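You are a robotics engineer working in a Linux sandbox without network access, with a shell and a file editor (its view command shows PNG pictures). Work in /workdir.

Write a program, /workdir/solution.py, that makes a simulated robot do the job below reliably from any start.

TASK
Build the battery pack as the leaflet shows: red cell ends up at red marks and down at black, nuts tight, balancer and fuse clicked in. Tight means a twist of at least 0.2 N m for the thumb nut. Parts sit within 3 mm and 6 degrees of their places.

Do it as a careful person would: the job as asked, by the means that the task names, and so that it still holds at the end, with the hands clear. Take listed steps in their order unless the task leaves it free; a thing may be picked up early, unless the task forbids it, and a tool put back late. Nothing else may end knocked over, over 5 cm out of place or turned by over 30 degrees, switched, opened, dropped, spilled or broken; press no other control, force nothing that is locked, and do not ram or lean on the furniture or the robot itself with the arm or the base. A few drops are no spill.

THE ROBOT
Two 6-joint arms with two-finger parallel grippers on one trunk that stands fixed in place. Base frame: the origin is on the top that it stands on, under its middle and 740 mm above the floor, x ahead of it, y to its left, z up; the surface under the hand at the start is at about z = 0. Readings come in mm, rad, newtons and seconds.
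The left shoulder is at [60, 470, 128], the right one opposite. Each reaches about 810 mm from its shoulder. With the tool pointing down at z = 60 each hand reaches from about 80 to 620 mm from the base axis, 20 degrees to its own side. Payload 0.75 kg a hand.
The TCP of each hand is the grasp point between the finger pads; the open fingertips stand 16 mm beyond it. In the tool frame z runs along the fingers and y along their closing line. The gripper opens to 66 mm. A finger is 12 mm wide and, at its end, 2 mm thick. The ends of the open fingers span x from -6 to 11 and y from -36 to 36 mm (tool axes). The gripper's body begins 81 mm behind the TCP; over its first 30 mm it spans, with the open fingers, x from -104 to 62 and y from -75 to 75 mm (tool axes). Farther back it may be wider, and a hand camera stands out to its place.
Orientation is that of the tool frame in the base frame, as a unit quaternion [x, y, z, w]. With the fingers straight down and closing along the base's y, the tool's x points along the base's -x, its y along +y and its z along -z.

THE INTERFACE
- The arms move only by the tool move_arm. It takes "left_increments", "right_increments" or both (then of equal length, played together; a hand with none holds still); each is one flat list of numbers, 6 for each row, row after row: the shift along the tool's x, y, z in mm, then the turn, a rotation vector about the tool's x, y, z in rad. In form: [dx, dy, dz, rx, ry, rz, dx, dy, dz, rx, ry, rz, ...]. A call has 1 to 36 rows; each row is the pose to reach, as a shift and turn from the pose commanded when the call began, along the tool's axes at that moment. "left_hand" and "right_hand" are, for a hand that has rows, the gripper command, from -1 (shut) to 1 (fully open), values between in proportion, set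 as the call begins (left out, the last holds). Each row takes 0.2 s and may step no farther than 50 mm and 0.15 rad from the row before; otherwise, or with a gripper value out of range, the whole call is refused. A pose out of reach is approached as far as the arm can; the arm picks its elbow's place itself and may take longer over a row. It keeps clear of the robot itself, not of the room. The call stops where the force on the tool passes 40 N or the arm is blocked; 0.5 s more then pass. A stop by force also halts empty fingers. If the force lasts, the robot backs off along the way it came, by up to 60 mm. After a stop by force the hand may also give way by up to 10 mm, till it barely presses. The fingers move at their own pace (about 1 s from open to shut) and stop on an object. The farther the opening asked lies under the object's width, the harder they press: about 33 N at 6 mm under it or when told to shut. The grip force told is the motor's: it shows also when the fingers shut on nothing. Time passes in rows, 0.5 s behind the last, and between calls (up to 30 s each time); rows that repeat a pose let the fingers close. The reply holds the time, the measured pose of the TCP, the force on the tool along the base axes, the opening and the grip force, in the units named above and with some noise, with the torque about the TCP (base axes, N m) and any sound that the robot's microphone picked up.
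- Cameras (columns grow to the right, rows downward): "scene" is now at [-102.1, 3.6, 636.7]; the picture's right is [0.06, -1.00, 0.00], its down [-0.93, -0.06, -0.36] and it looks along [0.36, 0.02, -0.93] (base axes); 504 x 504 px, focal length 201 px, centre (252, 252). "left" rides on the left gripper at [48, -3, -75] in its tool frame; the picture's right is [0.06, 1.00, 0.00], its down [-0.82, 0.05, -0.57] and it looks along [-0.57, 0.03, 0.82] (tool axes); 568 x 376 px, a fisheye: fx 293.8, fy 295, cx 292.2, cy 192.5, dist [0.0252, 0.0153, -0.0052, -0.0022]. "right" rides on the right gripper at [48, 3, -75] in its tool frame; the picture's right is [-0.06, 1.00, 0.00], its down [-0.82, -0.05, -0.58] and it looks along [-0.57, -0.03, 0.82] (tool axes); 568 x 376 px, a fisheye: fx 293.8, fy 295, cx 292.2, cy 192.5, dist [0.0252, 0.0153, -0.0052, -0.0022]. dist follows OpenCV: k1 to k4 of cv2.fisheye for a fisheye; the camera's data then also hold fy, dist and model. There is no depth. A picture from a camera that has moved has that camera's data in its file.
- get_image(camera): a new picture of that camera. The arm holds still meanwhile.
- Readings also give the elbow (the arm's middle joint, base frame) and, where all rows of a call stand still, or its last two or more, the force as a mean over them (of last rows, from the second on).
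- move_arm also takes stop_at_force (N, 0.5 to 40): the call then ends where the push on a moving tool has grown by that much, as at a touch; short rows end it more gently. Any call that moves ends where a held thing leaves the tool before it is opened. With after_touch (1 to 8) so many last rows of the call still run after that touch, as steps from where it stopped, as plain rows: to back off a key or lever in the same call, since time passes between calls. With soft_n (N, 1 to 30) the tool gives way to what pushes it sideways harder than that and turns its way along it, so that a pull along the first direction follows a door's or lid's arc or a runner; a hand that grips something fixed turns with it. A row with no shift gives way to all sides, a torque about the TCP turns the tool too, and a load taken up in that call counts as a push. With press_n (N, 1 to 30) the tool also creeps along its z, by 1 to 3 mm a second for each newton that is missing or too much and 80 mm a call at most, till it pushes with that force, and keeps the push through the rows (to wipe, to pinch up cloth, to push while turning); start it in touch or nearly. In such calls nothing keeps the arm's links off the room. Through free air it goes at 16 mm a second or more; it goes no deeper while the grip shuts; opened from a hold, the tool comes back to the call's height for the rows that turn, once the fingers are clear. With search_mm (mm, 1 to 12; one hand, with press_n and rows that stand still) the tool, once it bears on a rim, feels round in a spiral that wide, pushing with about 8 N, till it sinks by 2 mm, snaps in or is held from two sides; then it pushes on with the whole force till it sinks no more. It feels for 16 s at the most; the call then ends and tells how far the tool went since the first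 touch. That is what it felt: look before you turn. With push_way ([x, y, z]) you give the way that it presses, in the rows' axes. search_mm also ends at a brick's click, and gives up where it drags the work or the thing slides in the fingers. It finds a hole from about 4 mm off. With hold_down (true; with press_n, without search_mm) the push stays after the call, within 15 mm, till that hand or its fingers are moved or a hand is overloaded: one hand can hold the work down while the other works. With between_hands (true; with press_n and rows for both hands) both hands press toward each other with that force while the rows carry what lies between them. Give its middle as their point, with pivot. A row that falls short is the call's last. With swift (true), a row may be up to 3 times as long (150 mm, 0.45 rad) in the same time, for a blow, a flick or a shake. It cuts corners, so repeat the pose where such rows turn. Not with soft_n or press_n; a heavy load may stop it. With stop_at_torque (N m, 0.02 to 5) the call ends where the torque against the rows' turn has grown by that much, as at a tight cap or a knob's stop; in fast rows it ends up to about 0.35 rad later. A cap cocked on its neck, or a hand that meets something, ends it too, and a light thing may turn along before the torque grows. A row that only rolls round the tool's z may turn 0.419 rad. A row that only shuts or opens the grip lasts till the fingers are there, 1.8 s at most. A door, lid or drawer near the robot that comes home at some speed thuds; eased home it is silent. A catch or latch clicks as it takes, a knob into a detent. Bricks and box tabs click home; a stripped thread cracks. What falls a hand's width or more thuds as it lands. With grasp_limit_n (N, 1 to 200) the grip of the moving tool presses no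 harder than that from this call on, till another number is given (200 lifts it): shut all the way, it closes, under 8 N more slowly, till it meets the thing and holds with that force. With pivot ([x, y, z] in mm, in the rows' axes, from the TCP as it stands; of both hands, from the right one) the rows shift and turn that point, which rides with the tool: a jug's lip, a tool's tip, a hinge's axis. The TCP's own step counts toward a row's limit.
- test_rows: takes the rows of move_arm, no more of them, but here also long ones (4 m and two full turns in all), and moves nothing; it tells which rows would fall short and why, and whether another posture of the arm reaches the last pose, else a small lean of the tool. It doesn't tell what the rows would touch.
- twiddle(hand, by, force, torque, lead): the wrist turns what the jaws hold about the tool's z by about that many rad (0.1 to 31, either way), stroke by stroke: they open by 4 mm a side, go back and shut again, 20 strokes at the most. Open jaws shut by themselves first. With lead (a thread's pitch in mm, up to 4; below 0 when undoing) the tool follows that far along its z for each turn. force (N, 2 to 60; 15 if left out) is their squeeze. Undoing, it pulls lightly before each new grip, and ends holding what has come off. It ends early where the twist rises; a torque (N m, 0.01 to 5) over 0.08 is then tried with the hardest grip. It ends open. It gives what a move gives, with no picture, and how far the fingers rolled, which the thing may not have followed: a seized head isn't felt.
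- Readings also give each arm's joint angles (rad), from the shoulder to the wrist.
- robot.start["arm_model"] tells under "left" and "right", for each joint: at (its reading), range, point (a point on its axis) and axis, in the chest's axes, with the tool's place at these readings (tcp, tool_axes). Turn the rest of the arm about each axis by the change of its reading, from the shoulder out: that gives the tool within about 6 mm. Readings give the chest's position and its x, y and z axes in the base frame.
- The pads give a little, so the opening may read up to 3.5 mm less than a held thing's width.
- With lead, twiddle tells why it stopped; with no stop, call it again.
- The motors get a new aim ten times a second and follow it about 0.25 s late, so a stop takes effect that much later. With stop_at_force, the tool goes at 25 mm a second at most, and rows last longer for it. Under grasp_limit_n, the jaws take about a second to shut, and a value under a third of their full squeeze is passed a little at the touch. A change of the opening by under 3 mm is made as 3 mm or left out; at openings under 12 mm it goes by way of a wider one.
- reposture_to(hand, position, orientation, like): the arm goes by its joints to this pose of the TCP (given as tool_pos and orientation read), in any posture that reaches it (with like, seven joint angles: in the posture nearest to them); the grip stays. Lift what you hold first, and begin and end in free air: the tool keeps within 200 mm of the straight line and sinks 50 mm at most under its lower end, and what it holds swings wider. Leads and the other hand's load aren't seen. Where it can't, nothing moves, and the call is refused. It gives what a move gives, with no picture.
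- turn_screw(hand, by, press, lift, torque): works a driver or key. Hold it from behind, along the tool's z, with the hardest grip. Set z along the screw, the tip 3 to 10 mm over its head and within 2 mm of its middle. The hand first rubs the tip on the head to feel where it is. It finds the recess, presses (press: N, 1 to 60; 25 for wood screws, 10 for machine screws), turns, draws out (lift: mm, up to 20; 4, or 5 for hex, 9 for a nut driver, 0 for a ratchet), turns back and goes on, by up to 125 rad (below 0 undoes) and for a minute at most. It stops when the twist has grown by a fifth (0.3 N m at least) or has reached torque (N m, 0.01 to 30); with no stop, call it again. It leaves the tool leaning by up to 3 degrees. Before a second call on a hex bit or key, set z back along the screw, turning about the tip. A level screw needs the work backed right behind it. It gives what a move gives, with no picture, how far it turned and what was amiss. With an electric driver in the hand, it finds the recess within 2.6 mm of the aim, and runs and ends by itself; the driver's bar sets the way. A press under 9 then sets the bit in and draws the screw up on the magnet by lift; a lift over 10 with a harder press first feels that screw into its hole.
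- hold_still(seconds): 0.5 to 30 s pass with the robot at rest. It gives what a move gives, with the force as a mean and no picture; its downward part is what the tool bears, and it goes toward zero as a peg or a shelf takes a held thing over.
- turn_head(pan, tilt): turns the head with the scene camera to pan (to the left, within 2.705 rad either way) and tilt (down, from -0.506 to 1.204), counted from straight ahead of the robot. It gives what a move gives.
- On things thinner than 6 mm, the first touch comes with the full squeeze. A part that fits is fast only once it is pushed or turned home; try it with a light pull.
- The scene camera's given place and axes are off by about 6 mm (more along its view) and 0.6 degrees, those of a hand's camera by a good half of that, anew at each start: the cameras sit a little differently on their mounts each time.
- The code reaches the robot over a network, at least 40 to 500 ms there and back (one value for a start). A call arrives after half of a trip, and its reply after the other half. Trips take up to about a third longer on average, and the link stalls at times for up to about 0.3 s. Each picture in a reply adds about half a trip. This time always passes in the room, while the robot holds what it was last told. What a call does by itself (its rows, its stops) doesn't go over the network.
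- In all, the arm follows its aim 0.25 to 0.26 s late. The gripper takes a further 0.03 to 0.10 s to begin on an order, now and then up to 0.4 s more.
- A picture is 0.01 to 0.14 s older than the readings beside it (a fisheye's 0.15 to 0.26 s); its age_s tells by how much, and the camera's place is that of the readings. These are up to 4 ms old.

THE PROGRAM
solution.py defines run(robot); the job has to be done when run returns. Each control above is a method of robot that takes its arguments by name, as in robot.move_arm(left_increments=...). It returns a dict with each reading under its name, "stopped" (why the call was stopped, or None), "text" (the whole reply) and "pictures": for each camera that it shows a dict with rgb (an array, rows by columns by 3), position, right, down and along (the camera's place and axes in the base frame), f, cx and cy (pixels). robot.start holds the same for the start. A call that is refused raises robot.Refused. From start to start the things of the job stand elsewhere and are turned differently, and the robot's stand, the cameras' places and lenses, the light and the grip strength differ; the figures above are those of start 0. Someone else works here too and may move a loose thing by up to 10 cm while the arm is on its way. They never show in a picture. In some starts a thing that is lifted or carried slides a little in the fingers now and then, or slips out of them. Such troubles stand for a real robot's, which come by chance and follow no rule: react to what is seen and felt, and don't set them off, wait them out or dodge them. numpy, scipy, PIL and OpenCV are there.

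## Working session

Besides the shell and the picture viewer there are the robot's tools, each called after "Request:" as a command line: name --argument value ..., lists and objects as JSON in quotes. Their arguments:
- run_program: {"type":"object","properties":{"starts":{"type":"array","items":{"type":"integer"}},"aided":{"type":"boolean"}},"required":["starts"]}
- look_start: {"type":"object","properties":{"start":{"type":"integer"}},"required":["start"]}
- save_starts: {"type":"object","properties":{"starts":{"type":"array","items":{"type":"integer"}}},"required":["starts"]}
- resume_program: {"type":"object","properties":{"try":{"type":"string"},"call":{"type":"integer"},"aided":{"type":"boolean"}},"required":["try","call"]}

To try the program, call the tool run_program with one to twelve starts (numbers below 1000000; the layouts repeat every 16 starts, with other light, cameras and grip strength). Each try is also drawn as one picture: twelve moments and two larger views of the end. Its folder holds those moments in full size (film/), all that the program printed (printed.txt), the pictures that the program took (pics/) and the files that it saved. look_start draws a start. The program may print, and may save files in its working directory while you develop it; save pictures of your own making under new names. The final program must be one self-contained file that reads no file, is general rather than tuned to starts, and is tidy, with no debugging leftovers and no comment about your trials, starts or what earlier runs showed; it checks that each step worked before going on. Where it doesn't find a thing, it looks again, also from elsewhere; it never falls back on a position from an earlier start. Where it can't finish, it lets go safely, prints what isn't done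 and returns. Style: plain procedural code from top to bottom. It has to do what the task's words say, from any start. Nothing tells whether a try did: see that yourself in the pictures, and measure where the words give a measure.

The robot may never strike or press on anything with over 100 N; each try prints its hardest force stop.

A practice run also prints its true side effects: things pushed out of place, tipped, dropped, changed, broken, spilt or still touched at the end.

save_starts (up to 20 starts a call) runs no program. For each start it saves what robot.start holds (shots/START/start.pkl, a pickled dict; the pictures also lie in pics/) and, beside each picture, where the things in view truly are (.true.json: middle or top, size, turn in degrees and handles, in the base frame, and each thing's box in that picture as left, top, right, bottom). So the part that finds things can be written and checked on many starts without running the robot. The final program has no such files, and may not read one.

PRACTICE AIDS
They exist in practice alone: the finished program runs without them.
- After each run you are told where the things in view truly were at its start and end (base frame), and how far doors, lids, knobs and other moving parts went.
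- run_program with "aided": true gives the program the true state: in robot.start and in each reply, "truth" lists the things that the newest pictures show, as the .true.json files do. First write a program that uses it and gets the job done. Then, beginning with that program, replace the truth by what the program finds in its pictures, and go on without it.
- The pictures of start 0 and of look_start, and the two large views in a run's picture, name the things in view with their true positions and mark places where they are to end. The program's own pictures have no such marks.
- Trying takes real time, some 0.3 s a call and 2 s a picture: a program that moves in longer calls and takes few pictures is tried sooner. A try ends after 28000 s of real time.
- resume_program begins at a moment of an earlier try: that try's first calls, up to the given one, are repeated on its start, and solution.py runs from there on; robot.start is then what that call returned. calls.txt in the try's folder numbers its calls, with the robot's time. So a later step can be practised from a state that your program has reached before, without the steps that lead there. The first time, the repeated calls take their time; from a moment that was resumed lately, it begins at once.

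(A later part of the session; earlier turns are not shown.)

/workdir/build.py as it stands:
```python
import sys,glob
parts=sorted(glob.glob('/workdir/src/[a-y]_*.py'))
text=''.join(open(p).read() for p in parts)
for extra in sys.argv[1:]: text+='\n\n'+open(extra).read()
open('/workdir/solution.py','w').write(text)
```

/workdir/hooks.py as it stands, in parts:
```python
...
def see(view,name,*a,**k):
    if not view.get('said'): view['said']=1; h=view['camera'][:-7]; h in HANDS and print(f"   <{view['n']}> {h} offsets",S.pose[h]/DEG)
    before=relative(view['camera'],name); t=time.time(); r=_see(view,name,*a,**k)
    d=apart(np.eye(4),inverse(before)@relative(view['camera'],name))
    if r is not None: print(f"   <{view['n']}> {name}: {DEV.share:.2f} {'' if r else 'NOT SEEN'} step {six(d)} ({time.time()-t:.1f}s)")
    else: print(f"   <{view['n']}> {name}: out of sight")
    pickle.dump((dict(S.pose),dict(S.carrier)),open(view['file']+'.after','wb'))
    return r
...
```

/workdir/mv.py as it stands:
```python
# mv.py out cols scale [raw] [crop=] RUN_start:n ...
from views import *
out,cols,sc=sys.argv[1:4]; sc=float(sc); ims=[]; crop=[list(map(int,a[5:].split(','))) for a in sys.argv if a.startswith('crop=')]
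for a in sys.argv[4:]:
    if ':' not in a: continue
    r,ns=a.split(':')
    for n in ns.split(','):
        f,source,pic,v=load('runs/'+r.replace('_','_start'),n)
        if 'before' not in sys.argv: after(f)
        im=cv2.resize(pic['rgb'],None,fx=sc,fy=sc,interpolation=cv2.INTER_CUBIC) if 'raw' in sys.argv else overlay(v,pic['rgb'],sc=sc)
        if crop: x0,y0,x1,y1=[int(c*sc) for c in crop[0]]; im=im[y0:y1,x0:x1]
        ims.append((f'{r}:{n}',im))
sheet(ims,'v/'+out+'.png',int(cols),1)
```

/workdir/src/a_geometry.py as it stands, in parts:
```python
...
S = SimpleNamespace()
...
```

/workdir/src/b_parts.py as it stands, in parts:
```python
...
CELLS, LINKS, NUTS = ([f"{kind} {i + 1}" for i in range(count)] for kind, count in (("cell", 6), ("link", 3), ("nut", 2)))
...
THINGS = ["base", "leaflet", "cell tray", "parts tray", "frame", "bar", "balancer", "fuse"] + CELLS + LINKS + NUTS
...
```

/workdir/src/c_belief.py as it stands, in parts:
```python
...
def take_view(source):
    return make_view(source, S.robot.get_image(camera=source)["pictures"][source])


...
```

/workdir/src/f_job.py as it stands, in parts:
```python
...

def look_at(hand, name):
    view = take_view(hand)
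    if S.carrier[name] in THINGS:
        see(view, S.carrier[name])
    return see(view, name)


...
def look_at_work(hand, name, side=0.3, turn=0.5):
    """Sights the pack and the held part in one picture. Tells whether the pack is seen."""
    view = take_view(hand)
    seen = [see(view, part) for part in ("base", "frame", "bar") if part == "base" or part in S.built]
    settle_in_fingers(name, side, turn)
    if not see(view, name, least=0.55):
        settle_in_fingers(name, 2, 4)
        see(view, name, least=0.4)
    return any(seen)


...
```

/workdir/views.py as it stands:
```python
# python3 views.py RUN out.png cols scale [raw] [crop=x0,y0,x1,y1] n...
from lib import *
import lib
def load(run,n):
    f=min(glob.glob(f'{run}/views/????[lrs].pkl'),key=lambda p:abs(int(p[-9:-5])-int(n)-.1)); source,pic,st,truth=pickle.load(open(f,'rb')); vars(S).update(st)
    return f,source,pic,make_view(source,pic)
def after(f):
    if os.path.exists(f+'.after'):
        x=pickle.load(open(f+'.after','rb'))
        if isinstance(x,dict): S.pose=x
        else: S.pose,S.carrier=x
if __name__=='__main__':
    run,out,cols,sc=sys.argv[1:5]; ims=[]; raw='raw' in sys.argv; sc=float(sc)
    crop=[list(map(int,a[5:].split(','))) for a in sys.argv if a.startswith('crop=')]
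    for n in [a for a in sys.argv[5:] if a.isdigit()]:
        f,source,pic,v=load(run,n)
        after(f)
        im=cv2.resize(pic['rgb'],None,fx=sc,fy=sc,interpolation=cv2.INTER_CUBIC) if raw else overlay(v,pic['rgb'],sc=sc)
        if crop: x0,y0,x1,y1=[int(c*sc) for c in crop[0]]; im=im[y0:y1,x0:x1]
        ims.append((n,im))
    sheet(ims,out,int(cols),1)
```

```bash
cd /workdir && python3 - <<'E'
import re
p='src/f_job.py'; s=open(p).read()
s=s.replace('''def look_at(hand, name):
    view = take_view(hand)
    if S.carrier[name] in THINGS:
        see(view, S.carrier[name])
    return see(view, name)
''','''def see_pack(view):
    return any([see(view, part) for part in ("base", "frame", "bar") if part == "base" or part in S.built])


def look_at(hand, name, least=0.5):
    """Sights a thing and what it stands on."""
    view = take_view(hand)
    if S.carrier[name] == "base":
        see_pack(view)
    elif S.carrier[name]:
        see(view, S.carrier[name])
    return see(view, name, least=least - 0.12 * (name in NUTS))
''')
s=s.replace('''    seen = [see(view, part) for part in ("base", "frame", "bar") if part == "base" or part in S.built]
''','''    seen = see_pack(view)
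''').replace("    return any(seen)\n","    return seen\n")
open(p,'w').write(s)
E
python3 build.py hooks.py exp8.py
```

```text
(no output)
```

Request:
resume_program --try "017_start1" --call 282 --aided true

```text
start 1: the program ran to its end; ended at 1287 s after 278 calls; force stops 0; side effects: none; picture: runs/022_start1/film.png
truly, at the start (base frame, mm): pack base middle [225.0, 102.0, 58.0], turned -113.0 degrees; round cell middle [292.0, 347.0, 40.0], turned -103.0 degrees; round cell middle [250.0, 411.0, 40.0], turned -53.0 degrees; round cell middle [226.0, 309.0, 40.0], turned -3.0 degrees; round cell middle [281.0, 297.0, 40.0], turned 47.0 degrees; round cell middle [238.0, 360.0, 40.0], turned 97.0 degrees; round cell middle [304.0, 398.0, 40.0], turned 147.0 degrees; cell frame middle [89.0, 233.0, 12.0], turned -91.0 degrees; clamp bar middle [0.0, -180.0, 5.0], turned -72.0 degrees; cell link middle [148.0, -163.0, 15.0], turned -75.0 degrees; cell link middle [170.0, -231.0, 15.0], turned -71.0 degrees; cell link middle [193.0, -299.0, 15.0], turned -67.0 degrees; thumb nut middle [270.0, -246.0, 15.0], turned -72.0 degrees; thumb nut middle [251.0, -299.0, 15.0], turned -72.0 degrees; balancer module middle [223.0, -135.0, 30.0], turned -72.0 degrees; fuse middle [243.0, -195.0, 26.0], turned -72.0 degrees
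truly, at the end (base frame, mm): pack base middle [227.0, 103.0, 58.0], turned -114.0 degrees; round cell middle [254.0, 108.0, 50.0], turned -144.0 degrees; round cell middle [242.0, 81.0, 50.0], turned -139.0 degrees; round cell middle [278.0, 163.0, 50.0], turned -59.0 degrees; round cell middle [266.0, 136.0, 50.0], turned -8.0 degrees; round cell middle [229.0, 53.0, 50.0], turned 40.0 degrees; round cell middle [217.0, 26.0, 50.0], turned -97.0 degrees; cell frame middle [247.0, 95.0, 84.0], turned -114.0 degrees; clamp bar middle [233.0, 99.0, 114.0], turned -106.0 degrees; cell link middle [271.0, 150.0, 92.0], turned -113.0 degrees; cell link middle [247.0, 95.0, 92.0], turned -114.0 degrees; cell link middle [223.0, 41.0, 92.0], turned -116.0 degrees; thumb nut middle [262.0, 200.0, 140.0], turned -119.0 degrees; thumb nut middle [204.0, -4.0, 112.0], turned 85.0 degrees; balancer module middle [223.0, -135.0, 30.0], turned -72.0 degrees; fuse middle [242.0, -195.0, 26.0], turned -72.0 degrees
0] move l r2 {'left_hand': 0.33333333333333326} t=1287.1 p=[292.6, 197.6, 126.2] F=[-2.2, 1.1, -4.1] gap=44.5  
Traceback (most recent call last):
  File "solution.py", line 1469, in run
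    try: body(Spy(robot))
         ~~~~^^^^^^^^^^^^
  File "solution.py", line 1494, in body
    grip_nut_anew(h,nut); tell(); t,st=turn_nut(h,nut); print('TURN',t,st,S.reply[h+'_wrist_torque'],S.pose[nut][2,3])
    ~~~~~~~~~~~~~^^^^^^^
  File "solution.py", line 1401, in grip_nut_anew
    raise Setback(f"the fingers missed the {nut}", nut)
<run_path>.Setback: the fingers missed the nut 1
                                                                                                                                                                                                                                                                                                                                                                                                                                                                                                                                                                                                                                                                                                                                                                                                                                                                                                                                                                                                                                                                                                                                                                                                                                                                                                                                                                                                                                                                                                                                                                                                                                                                                                                                                                                                                                                                                                                                                                            
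real 1638 calls 560
```

```bash
cd /workdir && sed -n '62,$p' runs/022_start1/printed.txt | grep -vE 'offsets|frame: out' | sed -E "s/TRUE pack base \[([^]]*)\] \[[^]]*\]/B \1/; s/TRUE clamp bar/bar/; s/TRUE thumb nut/nut/g; s/move //; s/\.0([], ])/\1/g; s/'(left|right)_hand'/h/; s/(0\.[0-9]{2})[0-9]+/\1/g" | cut -c1-210 | head -190
```

```text
   [314] l r4  t=666.8 p=[227.9, 36.8, 132] F=[1.6, -2.6, 2.7] gap=41.9  
   [315] l r2  t=668.1 p=[225.6, 37, 131.3] F=[5.8, -12.1, 1.2] gap=41.9  
   [316] l r2 {h: -1.0} t=669.9 p=[225.4, 37.1, 131.3] F=[4.6, -12.4, 1.1] gap=25  
   [317] l r5  t=672 p=[224.7, 36.3, 156.5] F=[1.1, 0.7, -5.6] gap=25  
   [318] l r11  t=675.5 p=[290.6, 193.3, 170.6] F=[5.3, -7.4, 1.9] gap=25  
   <319> base: 0.91  step [-0.2  1.7 -1.8  0.5  0.  -0.1] (1.2s)
   <319> frame: 0.78  step [ 0.2  0.4  0.1 -0.1  0.2  0. ] (0.1s)
   <319> bar: 0.93  step [ 0.   0.1 -0.1 -0.1 -0.1 -0. ] (0.1s)
   <319> nut 1: 0.83  step [ 0.  -0.8 -2.   0.7  0.4  0. ] (0.6s)
   [320] l r4  t=679.9 p=[292.7, 193.5, 147.3] F=[1, 0.5, 3.3] gap=25  
   <321> base: 0.89  step [ 0.5 -0.2  0.2  0.  -0.1  0. ] (0.2s)
   <321> frame: 0.88  step [-0.   0.  -0.1  0.   0.1  0. ] (0.1s)
   <321> bar: 0.88  step [ 0. -0. -0. -0. -0.  0.] (0.1s)
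   <321> nut 1: 0.81  step [-0.  -0.1 -0.1 -0.   0.1 -0. ] (0.1s)
   [322] l r2  t=682.6 p=[291.6, 193.5, 147.4] F=[6.7, -8.1, 1] gap=25  
   [323] l r2  t=683.9 p=[291.1, 193.7, 147.2] F=[7, -7.6, 0.2] gap=25  
   [324] l r4  t=685.7 p=[290.9, 193.3, 139.4] F=[0.4, 1.2, 1.6] gap=25  
   [325] l r2  t=687 p=[290.8, 193.1, 137.5] F=[2.2, -1.5, 5.6] gap=25  
   <326> base: 0.92  step [-0.5 -0.1  0.1  0.   0.   0. ] (0.2s)
   <326> frame: 0.94  step [-0.   0.1 -0.1 -0.   0.3  0. ] (0.1s)
   <326> bar: 0.86  step [ 0.  -0.1 -0.   0.   0.   0. ] (0.1s)
   <326> nut 1: 0.75  step [ 0.   0.2 -0.3  1.7 -0.1  0. ] (0.6s)
  B 225, 102, 58 -113 0;  bar [244, 94, 104] [99, 109] -113 0;  nut [287, 193, 122] [115, 129] -20 0;
   [327] l r13 {'stop_at_torque': 0.3} t=694.6 p=[284.2, 180.5, 137.9] F=[0.8, -0.5, -1.3] gap=0 stopped in row 13 (left hand): the held thing left the tool; the commanded pose is now the measured one stopped i
   [328] l r2 {h: 0.33} t=696.7 p=[284.5, 180.3, 137.9] F=[1.2, -2.1, 1.1] gap=44.1  
   [329] l r13  t=700.2 p=[278, 181.1, 139.7] F=[-6.1, 4.2, 5.2] gap=44.8  
   <330> nut 1: 0.28 NOT SEEN step [-0.  0.  0. -0.  0. -0.] (0.6s)
   [331] l r5  t=703.5 p=[292.8, 193.7, 141.5] F=[-6.9, 5.8, -2.5] gap=44.1  
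   [332] l r2  t=705 p=[292.4, 193.6, 140.4] F=[0.2, -1.1, 3.7] gap=44.1  
   [333] l r2  t=706.4 p=[292.4, 193.3, 139] F=[-0.2, -0.1, 3] gap=44.1  
   [334] l r2 {h: -1.0} t=708.1 p=[293.7, 195.4, 138] F=[-1.8, -0.3, 5.1] gap=24.8  
   [335] l r27 {'stop_at_torque': 0.3} t=714.5 p=[294.1, 195.3, 138.2] F=[-1.2, 1, 2.9] gap=24.8  
   [336] l r2 {h: 0.33} t=716.1 p=[294.2, 195.3, 138] F=[0.4, -1.4, 2.9] gap=43.9  
   [337] l r14  t=719.9 p=[293.8, 195.2, 135.8] F=[0, -1.6, 1.4] gap=43.9  
   <338> nut 1: 0.76  step [ 2.5  0.4 -1.8  0.2 -1.3 -0.6] (0.6s)
   [339] l r2 {h: -1.0} t=723.1 p=[293.6, 195.6, 135.6] F=[1.5, 0.2, 1] gap=25  
   [340] l r27 {'stop_at_torque': 0.3} t=729.5 p=[293.7, 195.5, 135.6] F=[2.6, -2.1, 1.2] gap=25  
   [341] l r2 {h: 0.33} t=731.1 p=[293.5, 195.7, 135.6] F=[-0.6, 1.3, 0.8] gap=43.9  
   [342] l r14  t=734.9 p=[294, 195.9, 135.6] F=[-0.1, -0.9, 1.5] gap=43.9  
   <343> nut 1: 0.42  step [-0.1  0.1  0.1 -0.1  0.1  1.1] (0.1s)
   [344] l r2  t=737 p=[293.7, 194.6, 134.8] F=[1.5, -0.8, 3.6] gap=43.9  
   [345] l r2 {h: -1.0} t=738.8 p=[293.4, 194.8, 133.7] F=[3.5, -3.7, 5.9] gap=25  
   [346] l r26 {'stop_at_torque': 0.3} t=745 p=[293.4, 195.2, 133.9] F=[1.3, 0.2, 2.7] gap=25  
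   [347] l r2 {h: 0.33} t=746.6 p=[293.2, 195.3, 133.4] F=[2.5, -2.9, 3.6] gap=44.1  
   [348] l r14  t=750.4 p=[292, 195.9, 132.6] F=[-2.4, 3.1, -0.1] gap=44.1  
   <349> nut 1: 0.23 NOT SEEN step [-0.  0.  0.  0.  0.  0.] (0.1s)
   [350] l r2 {h: -1.0} t=752.9 p=[292.2, 195.4, 132.5] F=[0.6, -1.1, 1.9] gap=25  
   [351] l r27 {'stop_at_torque': 0.3} t=759.3 p=[293.5, 196, 132.8] F=[2.7, -2, 2.9] gap=25  
   [352] l r2 {h: 0.33} t=761 p=[293.4, 195.7, 132.7] F=[1.5, -0.7, 2.2] gap=44.1  
   [353] l r14  t=764.9 p=[292.6, 195.9, 132.2] F=[-1.8, 3.2, 0.5] gap=44.1  
   <354> nut 1: 0.24 NOT SEEN step [ 0.  0.  0. -0.  0. -0.] (0.1s)
   [355] l r2 {h: -1.0} t=767.5 p=[292.5, 195.4, 132.1] F=[-0.4, 1.5, 1] gap=25  
   [356] l r27 {'stop_at_torque': 0.3} t=773.9 p=[293.5, 196.3, 132.1] F=[0, 0.9, 0.9] gap=25  
   [357] l r2 {h: 0.33} t=775.6 p=[293.3, 196.1, 132] F=[-0.2, 1.3, 0.4] gap=43.9  
   [358] l r14  t=779.4 p=[293.2, 196.1, 131.8] F=[-0.1, 2.4, -0.4] gap=43.9  
   <359> nut 1: 0.22 NOT SEEN step [ 0. -0.  0. -0. -0.  0.] (0.1s)
   [360] l r2 {h: -1.0} t=781.9 p=[293, 195.6, 131.8] F=[-2.1, 2.9, -0.6] gap=24.8  
   [361] l r27 {'stop_at_torque': 0.3} t=788.3 p=[293.3, 195.7, 132.1] F=[0.1, 1.7, 0.1] gap=24.8  
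   [362] l r2 {h: 0.05} t=789.9 p=[293.4, 195.2, 131.9] F=[3.3, -2.7, 2.3] gap=34.7  
   [363] l r5  t=791.9 p=[294.2, 196, 177.7] F=[1.8, 0.6, -4.6] gap=34.7  
   <364> base: 0.94  step [-3.1 -0.7  3.3 -0.4  0.6 -1.6] (1.0s)
   <364> frame: 0.84  step [ 0.5  0.  -0.5 -0.2  0.4 -0. ] (0.1s)
   <364> bar: 0.86  step [ 0.3  0.2  0.7 -0.1  0.1  0.1] (0.1s)
   <364> nut 1: 0.58  step [-0.3  1.8  0.9 -1.7  0.6  0. ] (0.5s)
  B 227, 104, 58 -114 0;  bar [247, 95, 104] [99, 109] -114 0;  nut [290, 194, 122] [115, 129] 115 0;
== mark 1 call 364 t=791.9 real=424
   [365] l r28  t=801.5 p=[233.1, 386.8, 204.8] F=[4, -3.7, 3.2] gap=34.7  
   [366] r r16 {h: 0.26} t=805.8 p=[253.3, -296.3, 81.8] F=[0.6, -0.1, 3] gap=41.6  
   <367> parts tray: 1.00  step [-3.7 -0.4 -1.   0.2  0.8 -0.4] (0.4s)
   <367> nut 2: 0.80  step [-0.9  0.5  1.1  0.2 -0.6  4.7] (0.4s)
   [368] r r4  t=809.1 p=[249, -296, 46.2] F=[-0.5, -0.2, 3.7] gap=41.6  
   <369> parts tray: 1.00  step [-0.5 -0.1 -0.1  0.   0.   0.1] (0.1s)
   <369> nut 2: 0.62  step [-0.   0.1 -0.3  0.1 -0.   0.1] (0.1s)
   [370] r r2  t=811.3 p=[249.7, -298.1, 43.7] F=[1.8, 0.9, 2.8] gap=41.6  
   [371] r r4  t=813.1 p=[249.7, -296.9, 29] F=[0.8, 0.1, 3.5] gap=41.6  
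   [372] r r2 {h: -1.0} t=814.6 p=[248.6, -297.1, 28] F=[0.6, 1.1, 3.8] gap=25  
   [373] r r5  t=816.6 p=[248.6, -295.9, 54.3] F=[0.9, -0.1, -5.5] gap=25  
   [374] r r18  t=821.5 p=[195.5, -4.6, 160.2] F=[-3.1, -12.4, -3.6] gap=25  
   <375> base: 0.79  step [ 2.8  5.2 -0.5  0.4  0.1 -0.7] (1.1s)
   <375> frame: 0.78  step [-0.  -0.1 -0.1  0.  -0.  -0. ] (0.2s)
   <375> bar: 0.90  step [ 0.3  0.2  0.6 -0.2  0.2  0.1] (0.2s)
   <375> nut 2: 0.81  step [ 0.5  0.5 -1.3 -1.5  0.5 -0. ] (0.5s)
   [376] r r3  t=825.9 p=[204, -2.8, 142.9] F=[4.3, 12.9, 0.6] gap=25  
   <377> base: 0.73  step [-0.6 -0.3 -0.5 -0.   0.   0.1] (0.4s)
   <377> frame: 0.51  step [-0.  -0.  -0.1 -0.  -0.  -0. ] (0.2s)
   <377> bar: 0.87  step [ 0.1 -0.1  0.3  0.   0.   0. ] (0.1s)
   <377> nut 2: 0.85  step [-0.  -0.   0.1 -0.  -0.1  0. ] (0.1s)
   [378] r r2  t=828.7 p=[198.3, -3.3, 143.2] F=[4.1, 13.2, 0.8] gap=25  
   [379] r r2  t=830.1 p=[200.6, -2.9, 144.5] F=[-3.7, -11.6, -3.6] gap=25  
   [380] r r4  t=831.9 p=[200.6, -2.9, 136.3] F=[-3.8, -10.8, -3.1] gap=25  
   [381] r r2  t=833.3 p=[199.8, -1.1, 132.7] F=[-1.5, -0.5, -0.8] gap=25  
   <382> base: 0.74  step [ 0.3  0.7  0.2  0.1 -0.  -0.1] (0.2s)
   <382> frame: 0.38 NOT SEEN step [ 0.  0. -0. -0.  0.  0.] (0.2s)
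   <382> bar: 0.88  step [-0.3 -0.1 -0.1  0.  -0.1 -0. ] (0.1s)
   <382> nut 2: 0.80  step [-0.2 -0.3 -0.1 -1.8  0.5  0.1] (0.6s)
  B 227, 104, 58 -114 0;  bar [247, 95, 104] [99, 109] -114 0;  nut [291, 193, 122] [115, 129] 121 0;  nut [203, -4, 122] [115, 129] -60 0;
   [383] r r13 {'stop_at_torque': 0.3} t=838.8 p=[199.5, -2.5, 132.2] F=[-1.6, -1.9, 0.6] gap=24.8  
   [384] r r2 {h: 0.33} t=840.8 p=[199.5, -2.3, 132.2] F=[1.2, 3.6, 1.2] gap=43.7  
   [385] r r14  t=844.6 p=[202.7, -4.1, 131.4] F=[0.7, 1.7, 1.3] gap=43.7  
   <386> nut 2: 0.25 NOT SEEN step [ 0. -0.  0.  0. -0.  0.] (0.6s)
   [387] r r2  t=847.2 p=[200.5, -0.8, 137.4] F=[-3.2, -11.7, -2.7] gap=43.7  
   [388] r r2 {h: -1.0} t=849 p=[200.5, -0.4, 137.4] F=[0.6, -1.3, 3.1] gap=24.8  
   [389] r r26 {'stop_at_torque': 0.3} t=855.2 p=[198.6, -0.2, 136.2] F=[-2.9, -8.7, 0] gap=24.7  
   [390] r r2 {h: 0.33} t=857.1 p=[199.1, 0.7, 136.4] F=[-0.1, -2.2, 1.2] gap=43.7  
   [391] r r14  t=860.8 p=[199.4, 0.9, 136.8] F=[-0.3, 0.2, 1.2] gap=43.7  
   <392> nut 2: 0.24 NOT SEEN step [ 0.  0.  0.  0. -0.  0.] (0.5s)
   [393] r r2  t=863.5 p=[201.1, -1.6, 131.9] F=[1, 3.1, 3.2] gap=43.7  
   [394] r r2  t=864.8 p=[202, -2.1, 132.8] F=[-2.8, -8, -3.5] gap=43.7  
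   [395] r r2 {h: -1.0} t=866.6 p=[200.3, -0.6, 134.7] F=[-3.7, -7.4, -0.2] gap=25  
   [396] r r27 {'stop_at_torque': 0.3} t=873 p=[199.2, -0.1, 134.1] F=[-2.1, -3.1, 0.6] gap=25  
   [397] r r2 {h: 0.33} t=874.6 p=[203.4, -1.1, 134] F=[-3.3, -6.5, -2.3] gap=43.9  
   [398] r r14  t=878.5 p=[203.6, -1, 134.8] F=[-4.1, -9.8, -1.4] gap=43.9  
   <399> nut 2: 0.41  step [-3.4 -2.  -4.8 -1.2 -1.2  1.2] (0.6s)
   [400] r r3  t=881.4 p=[196.3, -0.8, 131.2] F=[0.1, -1.3, 3] gap=43.9  
   [401] r r2  t=882.8 p=[197.5, -3.4, 127.5] F=[3.4, 11.7, -0.4] gap=43.9  
   [402] r r2 {h: -1.0} t=884.5 p=[196.4, -3.4, 127.9] F=[1.2, 7.3, -1.2] gap=25  
   [403] r r26 {'stop_at_torque': 0.3} t=890.7 p=[199, -1.7, 127.7] F=[4, 12.6, 0.7] gap=24.5  
   [404] r r2 {h: 0.33} t=893.1 p=[199.2, -1.4, 127.6] F=[0.6, 3, 1.7] gap=44.5  
   [405] r r14  t=896.9 p=[198, -5, 128.5] F=[1.3, 5.5, -0.4] gap=44.5  
   <406> nut 2: 0.38 NOT SEEN step [ 0.  0.  0.  0. -0.  0.] (0.2s)
   [407] r r2 {h: -1.0} t=899.5 p=[196.5, -3.9, 128.9] F=[0.8, 2.9, -1] gap=24.5  
   [408] r r27 {'stop_at_torque': 0.3} t=906.1 p=[199.5, -6.1, 128.6] F=[3.5, 6.9, 0.7] gap=24.5  
   [409] r r2 {h: 0.33} t=907.9 p=[200, -4.6, 128.7] F=[3.3, 8.8, -1.1] gap=44.5  
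   [410] r r14  t=911.7 p=[199.6, -5.5, 129.9] F=[1.6, 2.7, -1.7] gap=44.5  
   <411> nut 2: 0.28 NOT SEEN step [-0.  0.  0. -0.  0.  0.] (0.2s)
   [412] r r2  t=913.9 p=[196.8, -3.3, 130.3] F=[-1.7, -10, -1] gap=44.5  
   [413] r r2  t=915.3 p=[198.2, -1.8, 128.8] F=[-1.9, -3.7, 0.2] gap=44.5  
   [414] r r2 {h: -1.0} t=917.1 p=[199, -2.7, 128.6] F=[-2.5, -7.3, 0.8] gap=24.5  
   [415] r r26 {'stop_at_torque': 0.3} t=923.2 p=[198.5, -2.7, 128] F=[-0.8, -5.3, 1.5] gap=24.5  
   [416] r r2 {h: 0.33} t=924.9 p=[198.7, -2.2, 128] F=[-2.9, -6.4, -2] gap=44.5  
   [417] r r14  t=928.6 p=[200, -0.8, 128.5] F=[0.8, 0.6, 0.4] gap=44.5  
   <418> nut 2: 0.19 NOT SEEN step [-0. -0. -0. -0.  0. -0.] (0.2s)
   [419] r r2  t=930.8 p=[198, -2.8, 125.3] F=[4.8, 12.1, 0.9] gap=44.5  
   [420] r r2 {h: -1.0} t=932.6 p=[198.3, -3.3, 125.3] F=[5, 12.5, 0.7] gap=24.7  
   [421] r r26 {'stop_at_torque': 0.3} t=938.8 p=[198.6, -3.3, 125.1] F=[4.3, 11.5, 0.7] gap=24.7  
   [422] r r2 {h: 0.05} t=940.4 p=[196.3, -4.7, 125.6] F=[1.1, 0.1, -2.8] gap=34.6  
   [423] r r5  t=942.4 p=[195.4, -4.7, 170.6] F=[1.2, 1.6, -4.4] gap=34.6  
   <424> base: 0.92  step [ 0.6  1.1  8.2  0.4  0.2 -0.8] (0.9s)
   <424> frame: 0.52  step [-0.8 -0.1  1.1  0.1 -0.6  0. ] (0.1s)
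   <424> bar: 0.02 NOT SEEN step [ 0.  0.  0.  0. -0.  0.] (0.1s)
   <424> nut 2: 0.67  step [ 1.7 -1.  -6.2 -0.7  0.5 -0.1] (0.6s)
  B 227, 102, 58 -114 0;  bar [247, 94, 104] [99, 109] -114 0;  nut [291, 192, 122] [115, 129] 121 0;  nut [203, -5, 116] [109, 123] -179 0;
== mark 2 call 424 t=942.4 real=759
   [425] r r30  t=952 p=[230.8, -375.2, 202.3] F=[3.8, 3.7, 1.9] gap=34.6  
   [426] l r14 {h: 0.33} t=955.9 p=[295.7, 200.1, 167.8] F=[-5.3, 6.6, -2.5] gap=43.7  
   <427> base: 0.92  step [ 1.4 -2.   0.   0.  -0.6 -0.1] (1.2s)
   <427> frame: 0.81  step [ 0.3  0.3 -0.2 -0.1  0.3  0. ] (0.1s)
   <427> bar: 0.87  step [ 0.  -0.1 -0.1 -0.  -0.  -0. ] (0.1s)
   <427> nut 1: 0.36 NOT SEEN step [-0.  0.  0. -0. -0.  0.] (0.2s)
   [428] l r5  t=960.2 p=[294.5, 194.3, 147.7] F=[1.8, -0.4, 2.8] gap=43.7  
   <429> base: 0.91  step [-0.1 -0.4  0.1 -0.   0.   0.1] (0.5s)
   <429> frame: 0.93  step [ 0.  0. -0. -0.  0.  0.] (0.1s)
   <429> bar: 0.84  step [-0.  -0.  -0.1 -0.  -0.  -0. ] (0.1s)
   <429> nut 1: 0.26 NOT SEEN step [-0.  0.  0.  0.  0.  0.] (0.2s)
   [430] l r4  t=963.5 p=[293.8, 193.6, 134.3] F=[1.4, 0.5, 4] gap=43.7  
   [431] l r2 {h: 0.33} t=964.9 p=[293.6, 193.7, 134] F=[1.7, -0.2, 3.8] gap=43.7  
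   [432] l r7  t=967.3 p=[292.9, 194.5, 132.3] F=[-0.4, 1.5, 1.8] gap=43.7  
   <433> nut 1: 0.71  step [-1.1  0.2  2.   0.6 -1.4 -0.5] (0.6s)
   [434] l r2  t=970 p=[292.3, 193.6, 136.3] F=[2.2, -0.3, -5.3] gap=43.7  
   [435] l r2 {h: -1.0} t=971.8 p=[293.1, 193.2, 137.6] F=[2.7, -0.6, 0] gap=24.7  
  B 227, 102, 58 -114 0;  bar [247, 94, 104] [99, 109] -114 0;  nut [291, 192, 122] [115, 129] 119 0;  nut [203, -5, 116] [109, 123] -179 0;
   [436] l r26 {'stop_at_torque': 0.3} t=978.1 p=[292.7, 192.4, 140] F=[0.2, 0.9, -1.8] gap=24.7  
TURN 5.155925828007571 None [-0.02, -0.02, -0.1] 109.92489111102917
   [437] l r2 {h: 0.33} t=979.6 p=[292.9, 192.4, 140.1] F=[2.9, -3.6, -0.9] gap=43.6  
   [438] l r14  t=983.4 p=[292.6, 192.3, 140.4] F=[1.4, -1.3, -1.4] gap=43.6  
   <439> nut 1: 0.73  step [ 0.5  0.5 -0.   0.5 -0.7 -1.3] (0.2s)
   [440] l r2  t=985.6 p=[293.3, 193.9, 136.3] F=[-2.9, 4.9, -1] gap=43.6  
   [441] l r2 {h: -1.0} t=987.4 p=[292.7, 193.6, 135.8] F=[-5.4, 5.9, 0.2] gap=24.5  
  B 227, 102, 58 -114 0;  bar [247, 94, 104] [99, 109] -114 0;  nut [291, 192, 122] [115, 129] 52 1;  nut [203, -5, 116] [109, 123] -179 0;
   [442] l r26 {'stop_at_torque': 0.3} t=993.7 p=[293.6, 193.5, 136] F=[0.4, 1.8, 2.2] gap=24.5  
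TURN 5.171664122267256 None [0.03, 0.05, -0.09] 109.06411786448189
   [443] l r2 {h: 0.33} t=995.4 p=[293.6, 193, 136] F=[0.4, 1.3, 1.4] gap=44.5  
   [444] l r14  t=999.2 p=[293.5, 192.6, 135.6] F=[-2.8, 4.5, -0.2] gap=44.5  
   <445> nut 1: 0.47  step [-0.4  0.3  0.2  0.1 -0.  -0.5] (0.2s)
   [446] l r2 {h: -1.0} t=1001.9 p=[294.1, 192.5, 135.4] F=[-2.3, 4.2, 0.9] gap=24.5  
  B 227, 102, 58 -114 0;  bar [247, 94, 104] [99, 109] -114 0;  nut [290, 192, 122] [115, 129] -12 0;  nut [203, -5, 116] [109, 123] -179 0;
   [447] l r27 {'stop_at_torque': 0.3} t=1008.3 p=[293.4, 192.2, 135.6] F=[-0.5, 0.9, 1.5] gap=24.5  
TURN 5.184986180445442 None [0.1, 0.07, -0.09] 108.28377547349913
   [448] l r2 {h: 0.33} t=1009.8 p=[293.5, 191.8, 135.5] F=[0.5, -0.4, 1.6] gap=44.5  
   [449] l r14  t=1013.6 p=[293.3, 191.7, 134.8] F=[2.3, -2.1, 1] gap=44.5  
   <450> nut 1: 0.28 NOT SEEN step [ 0. -0.  0.  0.  0. -0.] (0.1s)
   [451] l r2  t=1015.9 p=[291.2, 193.8, 133.2] F=[6.8, -7.2, -0.1] gap=44.5  
   [452] l r2 {h: -1.0} t=1017.6 p=[291.1, 194, 133.2] F=[5.4, -3.7, 0.4] gap=24.8  
  B 227, 102, 58 -114 0;  bar [247, 94, 104] [99, 109] -114 0;  nut [290, 192, 122] [115, 130] -74 1;  nut [203, -5, 116] [109, 123] -179 0;
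   [453] l r26 {'stop_at_torque': 0.3} t=1023.8 p=[293.1, 194.9, 134.3] F=[1.5, 0.1, -0.3] gap=24.7  
TURN 5.164538551330821 None [-0.14, -0.21, -0.12] 107.46181363426618
   [454] l r2 {h: 0.33} t=1025.5 p=[292.2, 195, 134.5] F=[3.2, -1.9, 0.1] gap=43.6  
   [455] l r14  t=1029.5 p=[291.4, 193.8, 134.1] F=[4, -5.1, -0.4] gap=43.6  
   <456> nut 1: 0.27 NOT SEEN step [0. 0. 0. 0. 0. 0.] (0.2s)
   [457] l r2 {h: -1.0} t=1032.1 p=[291, 194.2, 134.2] F=[1.1, -1.6, 0.9] gap=24.7  
```

```bash
cd /workdir && sed -n '62,$p' runs/022_start1/printed.txt | grep -vE 'offsets|frame: out' | sed -E "s/TRUE pack base \[([^]]*)\] \[[^]]*\]/B \1/; s/TRUE clamp bar/bar/; s/TRUE thumb nut/nut/g; s/move //; s/\.0([], ])/\1/g; s/'(left|right)_hand'/h/; s/(0\.[0-9]{2})[0-9]+/\1/g" | cut -c1-170 | sed -n '191,$p' | grep -vE "h: 0.33|r14" | head -150; grep -A0 '\[327\]' runs/022_start1/printed.txt
```

```text
  B 227, 102, 58 -114 0;  bar [247, 94, 104] [99, 109] -114 0;  nut [290, 192, 122] [115, 129] -133 1;  nut [203, -5, 116] [109, 123] -179 0;
   [458] l r27 {'stop_at_torque': 0.3} t=1038.6 p=[293.5, 194.9, 135.8] F=[4.2, -2.4, 0.4] gap=24.7  
TURN 5.188590950997067 None [-0.11, -0.02, -0.12] 106.63602373673312
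   <461> nut 1: 0.36 NOT SEEN step [-0.  0.  0. -0.  0. -0.] (0.2s)
   [462] l r2  t=1046.3 p=[291.2, 193, 131.1] F=[-5.2, 5.2, -0.4] gap=43.6  
   [463] l r2 {h: -1.0} t=1048.1 p=[292.2, 193.9, 130.9] F=[-5.7, 6.2, -0.2] gap=24.7  
  B 227, 103, 58 -114 0;  bar [247, 94, 104] [99, 109] -114 0;  nut [291, 192, 122] [115, 129] 167 0;  nut [203, -5, 116] [109, 123] -179 0;
   [464] l r27 {'stop_at_torque': 0.3} t=1054.5 p=[294, 194.5, 130.9] F=[-2.6, 4, 1.3] gap=24.5  
TURN 5.183985646064752 None [-0.06, -0.12, -0.16] 105.81096679624449
   <467> nut 1: 0.12 NOT SEEN step [ 0.  0. -0.  0.  0. -0.] (0.1s)
   [468] l r2  t=1062.4 p=[292.7, 193.8, 130.4] F=[7.1, -7.3, 0.4] gap=43.6  
   [469] l r2 {h: -1.0} t=1064.2 p=[292.2, 194, 131.3] F=[6.8, -8.2, 0.6] gap=24.8  
  B 227, 102, 58 -114 0;  bar [247, 94, 104] [99, 109] -114 0;  nut [291, 192, 122] [115, 129] 106 0;  nut [203, -5, 116] [109, 123] -179 0;
   [470] l r26 {'stop_at_torque': 0.3} t=1070.6 p=[293.1, 194, 131.9] F=[4.5, -4.7, -0.6] gap=24.5  
TURN 5.173418980863702 None [-0.03, -0.05, -0.15] 104.9875915927546
   <473> nut 1: 0.16 NOT SEEN step [ 0.  0.  0.  0. -0. -0.] (0.1s)
   [474] l r2  t=1078.2 p=[291.3, 194.4, 128] F=[0.6, 0.3, 2.3] gap=43.6  
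   [475] l r2 {h: -1.0} t=1079.9 p=[291.7, 194.2, 127.9] F=[-0.7, 4.1, 1.1] gap=24.7  
  B 227, 103, 58 -114 0;  bar [247, 94, 104] [99, 109] -114 0;  nut [291, 193, 122] [115, 129] 46 0;  nut [203, -5, 116] [109, 123] -179 0;
   [476] l r26 {'stop_at_torque': 0.3} t=1086.1 p=[293.2, 194.5, 127.8] F=[3, -0.6, 4.7] gap=24.5  
TURN 5.177973559427883 None [-0.13, -0.1, -0.1] 104.16349150557251
   <479> nut 1: 0.12 NOT SEEN step [ 0.  0.  0. -0.  0.  0.] (0.2s)
   [480] l r2 {h: -1.0} t=1094 p=[292.2, 193.6, 126.7] F=[-2.1, 1.8, -0.3] gap=24.7  
  B 227, 103, 58 -114 0;  bar [247, 94, 104] [99, 109] -114 0;  nut [290, 192, 122] [115, 129] -14 0;  nut [203, -5, 116] [109, 123] -179 0;
   [481] l r27 {'stop_at_torque': 0.3} t=1100.5 p=[293.2, 193.9, 127] F=[1.6, -0.4, 1.5] gap=24.5  
TURN 5.188297897194804 None [0.08, -0.06, -0.11] 103.33774824900067
   <484> nut 1: 0.14 NOT SEEN step [-0.  0. -0. -0.  0.  0.] (0.2s)
   [485] l r2 {h: -1.0} t=1109.2 p=[291.8, 194.2, 126.4] F=[0.3, 1.1, 0.4] gap=24.7  
  B 226, 103, 58 -114 0;  bar [247, 94, 104] [99, 109] -114 0;  nut [290, 193, 122] [115, 129] -75 0;  nut [203, -5, 116] [109, 123] -179 0;
   [486] l r27 {'stop_at_torque': 0.3} t=1115.7 p=[293.3, 194.9, 126.5] F=[3, -1.1, 0.5] gap=24.5  
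TURN 5.184139009297526 None [-0.08, -0.17, -0.12] 102.51266689999545
   [487] l r2 {h: 0.04} t=1117.3 p=[292.3, 194.5, 126.7] F=[1.5, -0.1, 1.6] gap=34.6  
   [488] l r5  t=1119.3 p=[291.7, 195.5, 172.6] F=[0.7, 0.5, -5.6] gap=34.6  
   <489> base: 0.91  step [ 3.5 -3.8  0.4 -1.1  0.4  1.8] (1.0s)
   <489> frame: 0.81  step [ 0.2  0.1  0.1 -0.1  0.1  0. ] (0.1s)
   <489> bar: 0.72  step [-0.   0.2  1.  -0.1 -0.1  0. ] (0.2s)
   <489> nut 1: 0.49  step [ 1.5  0.8  3.7 -1.2  0.   0. ] (0.6s)
  B 226, 103, 58 -114 0;  bar [247, 94, 104] [99, 109] -114 0;  nut [290, 192, 122] [115, 129] -135 0;  nut [203, -5, 116] [109, 123] -179 0;
   [490] l r28  t=1128.7 p=[234.1, 387.6, 207] F=[3.8, -3.9, 3.7] gap=34.6  
   <492> base: 0.88  step [ 0.7  1.6 -1.1  0.   0.9 -0.5] (0.8s)
   <492> frame: 0.75  step [-0.1 -0.3 -0.1  0.2 -0.1 -0.1] (0.1s)
   <492> bar: 0.90  step [ 1.   0.1 -0.  -0.1  0.6  0.1] (0.1s)
   <492> nut 2: 0.23 NOT SEEN step [ 0.  0.  0. -0. -0.  0.] (0.1s)
   [493] r r5  t=1136.8 p=[201.5, -1.8, 140.3] F=[3, 11.5, 0.2] gap=44.5  
   <494> base: 0.90  step [-0.4  0.7 -0.2  0.1  0.   0. ] (0.4s)
   <494> frame: 0.61  step [-0. -0. -0. -0. -0. -0.] (0.2s)
   <494> bar: 0.90  step [ 0.1 -0.1  0.2  0.   0.   0.1] (0.1s)
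   <494> nut 2: 0.24 NOT SEEN step [-0. -0.  0.  0. -0. -0.] (0.2s)
   [495] r r4  t=1140.3 p=[202.4, -2.7, 128.2] F=[0.2, 1.3, 3.9] gap=44.5  
   [496] r r2  t=1141.6 p=[201.2, -2.4, 126] F=[0.2, -0.8, 2.1] gap=44.5  
   [498] r r7  t=1145.5 p=[200.1, -2.5, 124.5] F=[1.1, 0.7, 2.8] gap=44.5  
   <499> nut 2: 0.28 NOT SEEN step [-0.  0.  0. -0.  0. -0.] (0.6s)
   [500] r r2 {h: -1.0} t=1148.4 p=[200, -2.1, 124.2] F=[-0.2, 0.8, 3.6] gap=24.5  
  B 226, 103, 58 -114 0;  bar [247, 94, 104] [99, 109] -114 0;  nut [290, 192, 122] [115, 129] -135 0;  nut [203, -5, 116] [109, 123] -179 0;
   [501] r r27 {'stop_at_torque': 0.3} t=1154.8 p=[198.4, -1.5, 123.6] F=[-0.4, -1.1, -0.2] gap=24.5  
TURN 5.18393058564671 None [-0.02, 0.12, 0.12] 104.11228121690841
   <504> nut 2: 0.26 NOT SEEN step [ 0.  0.  0.  0. -0. -0.] (0.5s)
   [505] r r2  t=1162.9 p=[202.6, -0.9, 126.7] F=[-1.5, 0, -4.3] gap=44.5  
   [506] r r2  t=1164.2 p=[202.4, -2, 124.9] F=[4.2, 12.7, 0.8] gap=44.5  
   [507] r r2 {h: -1.0} t=1166 p=[200.8, -1.4, 125.2] F=[2.7, 9.7, 0.9] gap=24.5  
  B 226, 103, 58 -114 0;  bar [247, 94, 105] [98, 112] -114 1;  nut [290, 192, 122] [115, 129] -135 0;  nut [203, -5, 115] [108, 122] -117 0;
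   [508] r r26 {'stop_at_torque': 0.3} t=1172.2 p=[197.9, -0.5, 124.6] F=[0.2, 0.9, -2.3] gap=24.5  
TURN 5.163473878562925 None [-0.1, 0.04, 0.15] 103.29048882560924
   <511> nut 2: 0.23 NOT SEEN step [ 0.  0.  0. -0.  0.  0.] (0.6s)
   [512] r r2  t=1180.3 p=[202, -4.5, 125.2] F=[-4.2, -10.2, -1.6] gap=44.5  
   [513] r r2 {h: -1.0} t=1182.4 p=[200.7, -1.7, 125.3] F=[-3.5, -8.6, -0.3] gap=24.8  
  B 226, 103, 58 -114 0;  bar [247, 94, 107] [97, 118] -114 3;  nut [290, 192, 124] [116, 132] -135 3;  nut [203, -5, 115] [108, 122] -53 0;
   [514] r r27 {'stop_at_torque': 0.3} t=1189.6 p=[198.5, -1, 124.6] F=[-3.8, -4.6, 0.1] gap=24.7  
TURN 5.188422866355307 None [-0.02, 0.03, 0.11] 102.46472567957778
   <517> nut 2: 0.55  step [-4.6 -0.3  0.7 -0.1  1.4 -0.3] (0.4s)
   [518] r r2  t=1198.1 p=[197.2, -2.6, 122.8] F=[3.9, 11.1, -0.8] gap=43.7  
   [519] r r2 {h: -1.0} t=1199.9 p=[197.7, -3.9, 122.1] F=[4.9, 9.7, -0.2] gap=25  
  B 226, 103, 58 -114 0;  bar [247, 93, 109] [95, 123] -114 4;  nut [291, 191, 129] [121, 138] -136 4;  nut [203, -5, 114] [107, 121] 8 0;
   [520] r r26 {'stop_at_torque': 0.3} t=1206 p=[199.2, -4.5, 122.3] F=[5.9, 13, -0.1] gap=25  
TURN 5.183367716156752 None [0, -0.14, 0.14] 101.62940712754883
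   <523> nut 2: 0.20 NOT SEEN step [0. 0. 0. 0. 0. 0.] (0.1s)
   [524] r r2  t=1213.6 p=[198.1, -2.9, 124.3] F=[-4.7, -10.6, -1.8] gap=44.1  
   [525] r r2 {h: -1.0} t=1215.3 p=[199.4, -2.8, 124.2] F=[-0.9, -2.5, 1.9] gap=25  
  B 226, 103, 58 -114 0;  bar [247, 93, 111] [94, 129] -114 6;  nut [291, 189, 135] [126, 143] -136 6;  nut [203, -5, 113] [106, 120] 73 0;
   [526] r r26 {'stop_at_torque': 0.3} t=1221.5 p=[199.1, -2.8, 123.7] F=[-2.5, -7, -0.3] gap=24.8  
TURN 5.195054454727572 None [0.17, -0.2, 0.08] 100.80
   <529> nut 2: 0.47  step [ 0.2 -0.8 -0.2  0.1 -0.4  0.7] (0.1s)
   [530] r r2  t=1229.2 p=[197, -4.5, 120.6] F=[4.1, 13.5, 0.4] gap=43.9  
   [531] r r2 {h: -1.0} t=1230.9 p=[197.1, -4.5, 120.7] F=[3.9, 9.6, -0.5] gap=24.7  
  B 226, 103, 58 -114 0;  bar [248, 92, 113] [93, 134] -115 8;  nut [292, 188, 140] [130, 149] -137 8;  nut [203, -5, 112] [105, 119] 139 0;
   [532] r r26 {'stop_at_torque': 0.3} t=1238.2 p=[182, -7.2, 121.1] F=[0.4, 4.4, 0.6] gap=0 stopped in row 19 (right hand): the held thing left the tool; the commanded p
TURN 3.552828197922717 stopped in row 19 (right hand): the held thing left the tool; the commanded pose is now the measured one [0.13, 0.05, -0.12] 100.25
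   [533] r r2  t=1239.5 p=[181.9, -8, 120.9] F=[-0.9, -1.1, -0.6] gap=0  
TURN small 0.01 [0.16, 0.02, 0.09]
   [534] r r2  t=1240.9 p=[182.1, -7.8, 120.9] F=[2, 5.6, 2.4] gap=0  
TURN small 0.03 [-0.15, -0.01, 0.07]
   [535] r r2  t=1242.2 p=[181.8, -8.6, 121] F=[0.6, 0.9, -0.6] gap=0  
TURN small 0.02 [0.13, 0.02, 0.09]
   [536] r r2  t=1243.6 p=[182, -8, 120.8] F=[1.9, 5.7, 1.8] gap=0  
TURN small 0.02 [-0.15, -0.05, 0.14]
   [537] r r2  t=1244.9 p=[182.1, -8.7, 121] F=[-0.4, 0.5, -1.3] gap=0  
TURN small 0.02 [-0.12, 0.01, 0.09]
   [538] r r2  t=1246.2 p=[182.2, -8.4, 121] F=[0.7, 0.6, -0.3] gap=0  
TURN small 0.02 [-0.06, 0.04, 0.04]
   [539] r r2  t=1247.6 p=[182.2, -8.3, 121.1] F=[0.4, 0.7, 0] gap=0  
TURN small 0.02 [-0.12, -0.02, 0.11]
   [540] r r2  t=1249.1 p=[182.2, -8.2, 121.1] F=[0, 0.1, 0] gap=0  
TURN small 0.02 [-0.11, 0, 0.15]
  B 227, 103, 58 -114 0;  bar [248, 93, 114] [92, 135] -114 8;  nut [292, 189, 140] [131, 149] -136 8;  nut [204, -4, 112] [105, 119] 85 0;
   [542] r r2 {h: -0.69} t=1251.4 p=[181.8, -8.2, 121.1] F=[-0.1, -1.8, 0.2] gap=10.1  
   [543] r r5  t=1253.4 p=[181.3, -7.9, 160.6] F=[-1.1, 1.7, -5] gap=10.1  
   <544> base: 0.87  step [ 7.   4.8  1.1  0.5 -0.8 -0.6] (0.7s)
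   <544> frame: 0.88  step [ 0.4  0.2 -0.3 -0.1  0.4  0. ] (0.1s)
   <544> bar: 0.20 NOT SEEN step [ 0.  0. -0. -0.  0. -0.] (0.0s)
   <544> nut 2: 0.58  step [-1.   0.8 -0.7 -0.  -1.8 -0. ] (0.3s)
  B 227, 103, 58 -114 0;  bar [248, 93, 114] [92, 135] -114 8;  nut [292, 189, 140] [131, 149] -136 8;  nut [204, -4, 112] [105, 119] 85 0;
   [545] r r19  t=1260 p=[233.7, -374.5, 202.1] F=[4.5, 2.9, 2] gap=10.1  
   <547> base: 0.92  step [ 2.   0.5 -0.5 -0.1 -0.5  0.5] (0.8s)
   <547> frame: 0.67  step [ 0.1  0.3 -0.1 -0.2  0.   0. ] (0.1s)
   <547> bar: 0.16 NOT SEEN step [-0.  0.  0. -0.  0.  0.] (0.1s)
   <547> nut 1: 0.12 NOT SEEN step [ 0. -0.  0. -0.  0.  0.] (0.1s)
   [548] l r5  t=1267.5 p=[292.5, 197.4, 143.6] F=[3.9, -1.6, 6.8] gap=43.2  
   <549> base: 0.89  step [-0.4  0.1  0.2  0.1 -0.  -0.1] (0.3s)
   <549> frame: 0.72  step [ 0.   0.2 -0.  -0.1  0.   0. ] (0.1s)
   <549> bar: 0.06 NOT SEEN step [-0.  0.  0. -0.  0.  0.] (0.1s)
   <549> nut 1: 0.07 NOT SEEN step [ 0.  0.  0. -0. -0. -0.] (0.1s)
   [550] l r4  t=1270.5 p=[293.2, 197.4, 139.8] F=[-2.6, 3.7, 22.3] gap=43.2  
   [551] l r3  t=1272.2 p=[293.1, 197.6, 139.5] F=[-2.9, 3.8, 28.9] gap=43.2  
   [552] l r3  t=1273.7 p=[293.1, 197.5, 139.6] F=[-4, 9.1, 31.8] gap=43.2  
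   [554] l r7  t=1277.5 p=[291.8, 197, 119.8] F=[-1, 1, 0.7] gap=43.7  
   <555> nut 1: 0.07 NOT SEEN step [ 0.  0.  0.  0.  0. -0.] (0.4s)
   [556] l r3  t=1280.2 p=[292.5, 196.5, 120] F=[-1.5, 0.8, -4.2] gap=43.6  
   [557] l r3  t=1281.8 p=[292.6, 197, 123] F=[2.8, -1.6, -2.8] gap=43.6  
   [558] l r3  t=1283.3 p=[292.3, 197.9, 123.9] F=[-0.5, -1.1, -5.3] gap=43.6  
   [559] l r2 {h: -1.0} t=1285.2 p=[291.8, 195.7, 125.8] F=[1.2, -5.1, 0.6] gap=5.4  
Traceback (most recent call last):
  File "solution.py", line 1469, in run
    try: body(Spy(robot))
         ~~~~^^^^^^^^^^^^
  File "solution.py", line 1494, in body
    grip_nut_anew(h,nut); tell(); t,st=turn_nut(h,nut); print('TURN',t,st,S.reply[h+'_wrist_torque'],S.pose[nut][2,3])
    ~~~~~~~~~~~~~^^^^^^^
  File "solution.py", line 1401, in grip_nut_anew
    raise Setback(f"the fingers missed the {nut}", nut)
<run_path>.Setback: the fingers missed the nut 1
                                                                                                                                                                          
real 1638 calls 560
   [327] move l r13 {'stop_at_torque': 0.3} t=694.6 p=[284.2, 180.5, 137.9] F=[0.8, -0.5, -1.3] gap=0.0 stopped in row 13 (left hand): the held thing left the tool; the commanded pose is now the measured one stopped in row 13 (left hand): the held thing left the tool; the commanded pose is now the measured one
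```

```bash
cd /workdir && python3 - <<'E'
import pickle,numpy as np
np.set_printoptions(precision=3,suppress=True,linewidth=200)
log=pickle.load(open('runs/022_start1/calls.pkl','rb'))
for c in log:
    if c[0] in (324,325,327,328,329,331):
        print(c[0],c[3]['left_joint angles'],c[3]['left_wrist_torque'],c[3]['left_grasp_force']); 
        if c[0] in(327,): print(np.array(c[2]['left_increments']).reshape(-1,6)); print(c[3]['text'][:900])
E
python3 mv.py a 3 1 raw 022_1:326,330,338,343,364,429
```

```text
324 [0.899, 0.04, 0.0, 1.822, -0.044, 1.272, 0.017] [0.02, -0.02, 0.07] 22.2
325 [0.899, 0.042, 0.0, 1.827, -0.045, 1.264, 0.017] [0.08, 0.17, 0.07] 22.4
327 [0.925, 0.047, 0.0, 1.819, -0.026, 1.248, 2.567] [-0.03, -0.09, 0.11] 11.1
[[-0.001  0.017  0.    -0.    -0.    -0.199]
 [ 0.002  0.034 -0.    -0.    -0.    -0.399]
 [ 0.009  0.051 -0.    -0.    -0.    -0.598]
 [ 0.018  0.065 -0.    -0.001 -0.    -0.797]
 [ 0.03   0.078 -0.    -0.001 -0.    -0.997]
 [ 0.044  0.088 -0.    -0.001 -0.    -1.196]
 [ 0.06   0.095 -0.    -0.001 -0.    -1.395]
 [ 0.077  0.098 -0.    -0.001 -0.    -1.595]
 [ 0.094  0.098 -0.    -0.001 -0.    -1.794]
 [ 0.111  0.095 -0.    -0.002 -0.    -1.993]
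 [ 0.127  0.088 -0.    -0.002 -0.    -2.192]
 [ 0.142  0.079 -0.    -0.002 -0.    -2.392]
 [ 0.154  0.066 -0.    -0.002 -0.    -2.591]]
time_s: 694.6
left_tool_pos: [284.2, 180.5, 137.9]
left_orientation: [0.729, -0.684, 0.016, -0.01]
left_contact_force: [0.8, -0.5, -1.3]
left_wrist_torque: [-0.03, -0.09, 0.11]
left_finger_gap: 0.0
left_grasp_force: 11.1
left_joint angles: [0.925, 0.047, 0.0, 1.819, -0.026, 1.248, 2.567]
left_elbow: [104.1, 411.1, 425.2]
right_tool_pos: [229.0, -374.8, 196.8]
right_orientation: [-0.009, 0.999, 0.032, -0.007]
right_contact_force: [0.5, 1.0, 0.3]
right_wrist_torque: [-0.04, -0.03, -0.05]
right_finger_gap: 34.6
right_grasp_force: 0.0
right_joint angles: [0.447, -0.56, 0.0, 2.19, 0.065, 1.497, 0.424]
right_elbow: [-38.0, -517.0, 413.9]
left joints allow a turn about the tool's z of: [5.585, -0.349]
chest position: [0.2, -0.0, 128.2]
chest axes: [[1.0, 0.0, 0.0], [0.0, 1.0, 0.0], [0.0, 0.0, 1.0]]
head pan, tilt: [0.051, 1.201]
stopped in row 13 (left hand): the held thing left the tool; the c
328 [0.925, 0.047, 0.0, 1.819, -0.028, 1.246, 2.56] [0.08, 0.13, -0.06] 0.1
329 [0.935, 0.04, 0.0, 1.82, -0.023, 1.267, -2.583] [-0.01, -0.12, 0.33] 0.8
331 [0.894, 0.049, 0.0, 1.805, -0.044, 1.293, -2.618] [-0.16, -0.02, 0.09] 0.2
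```

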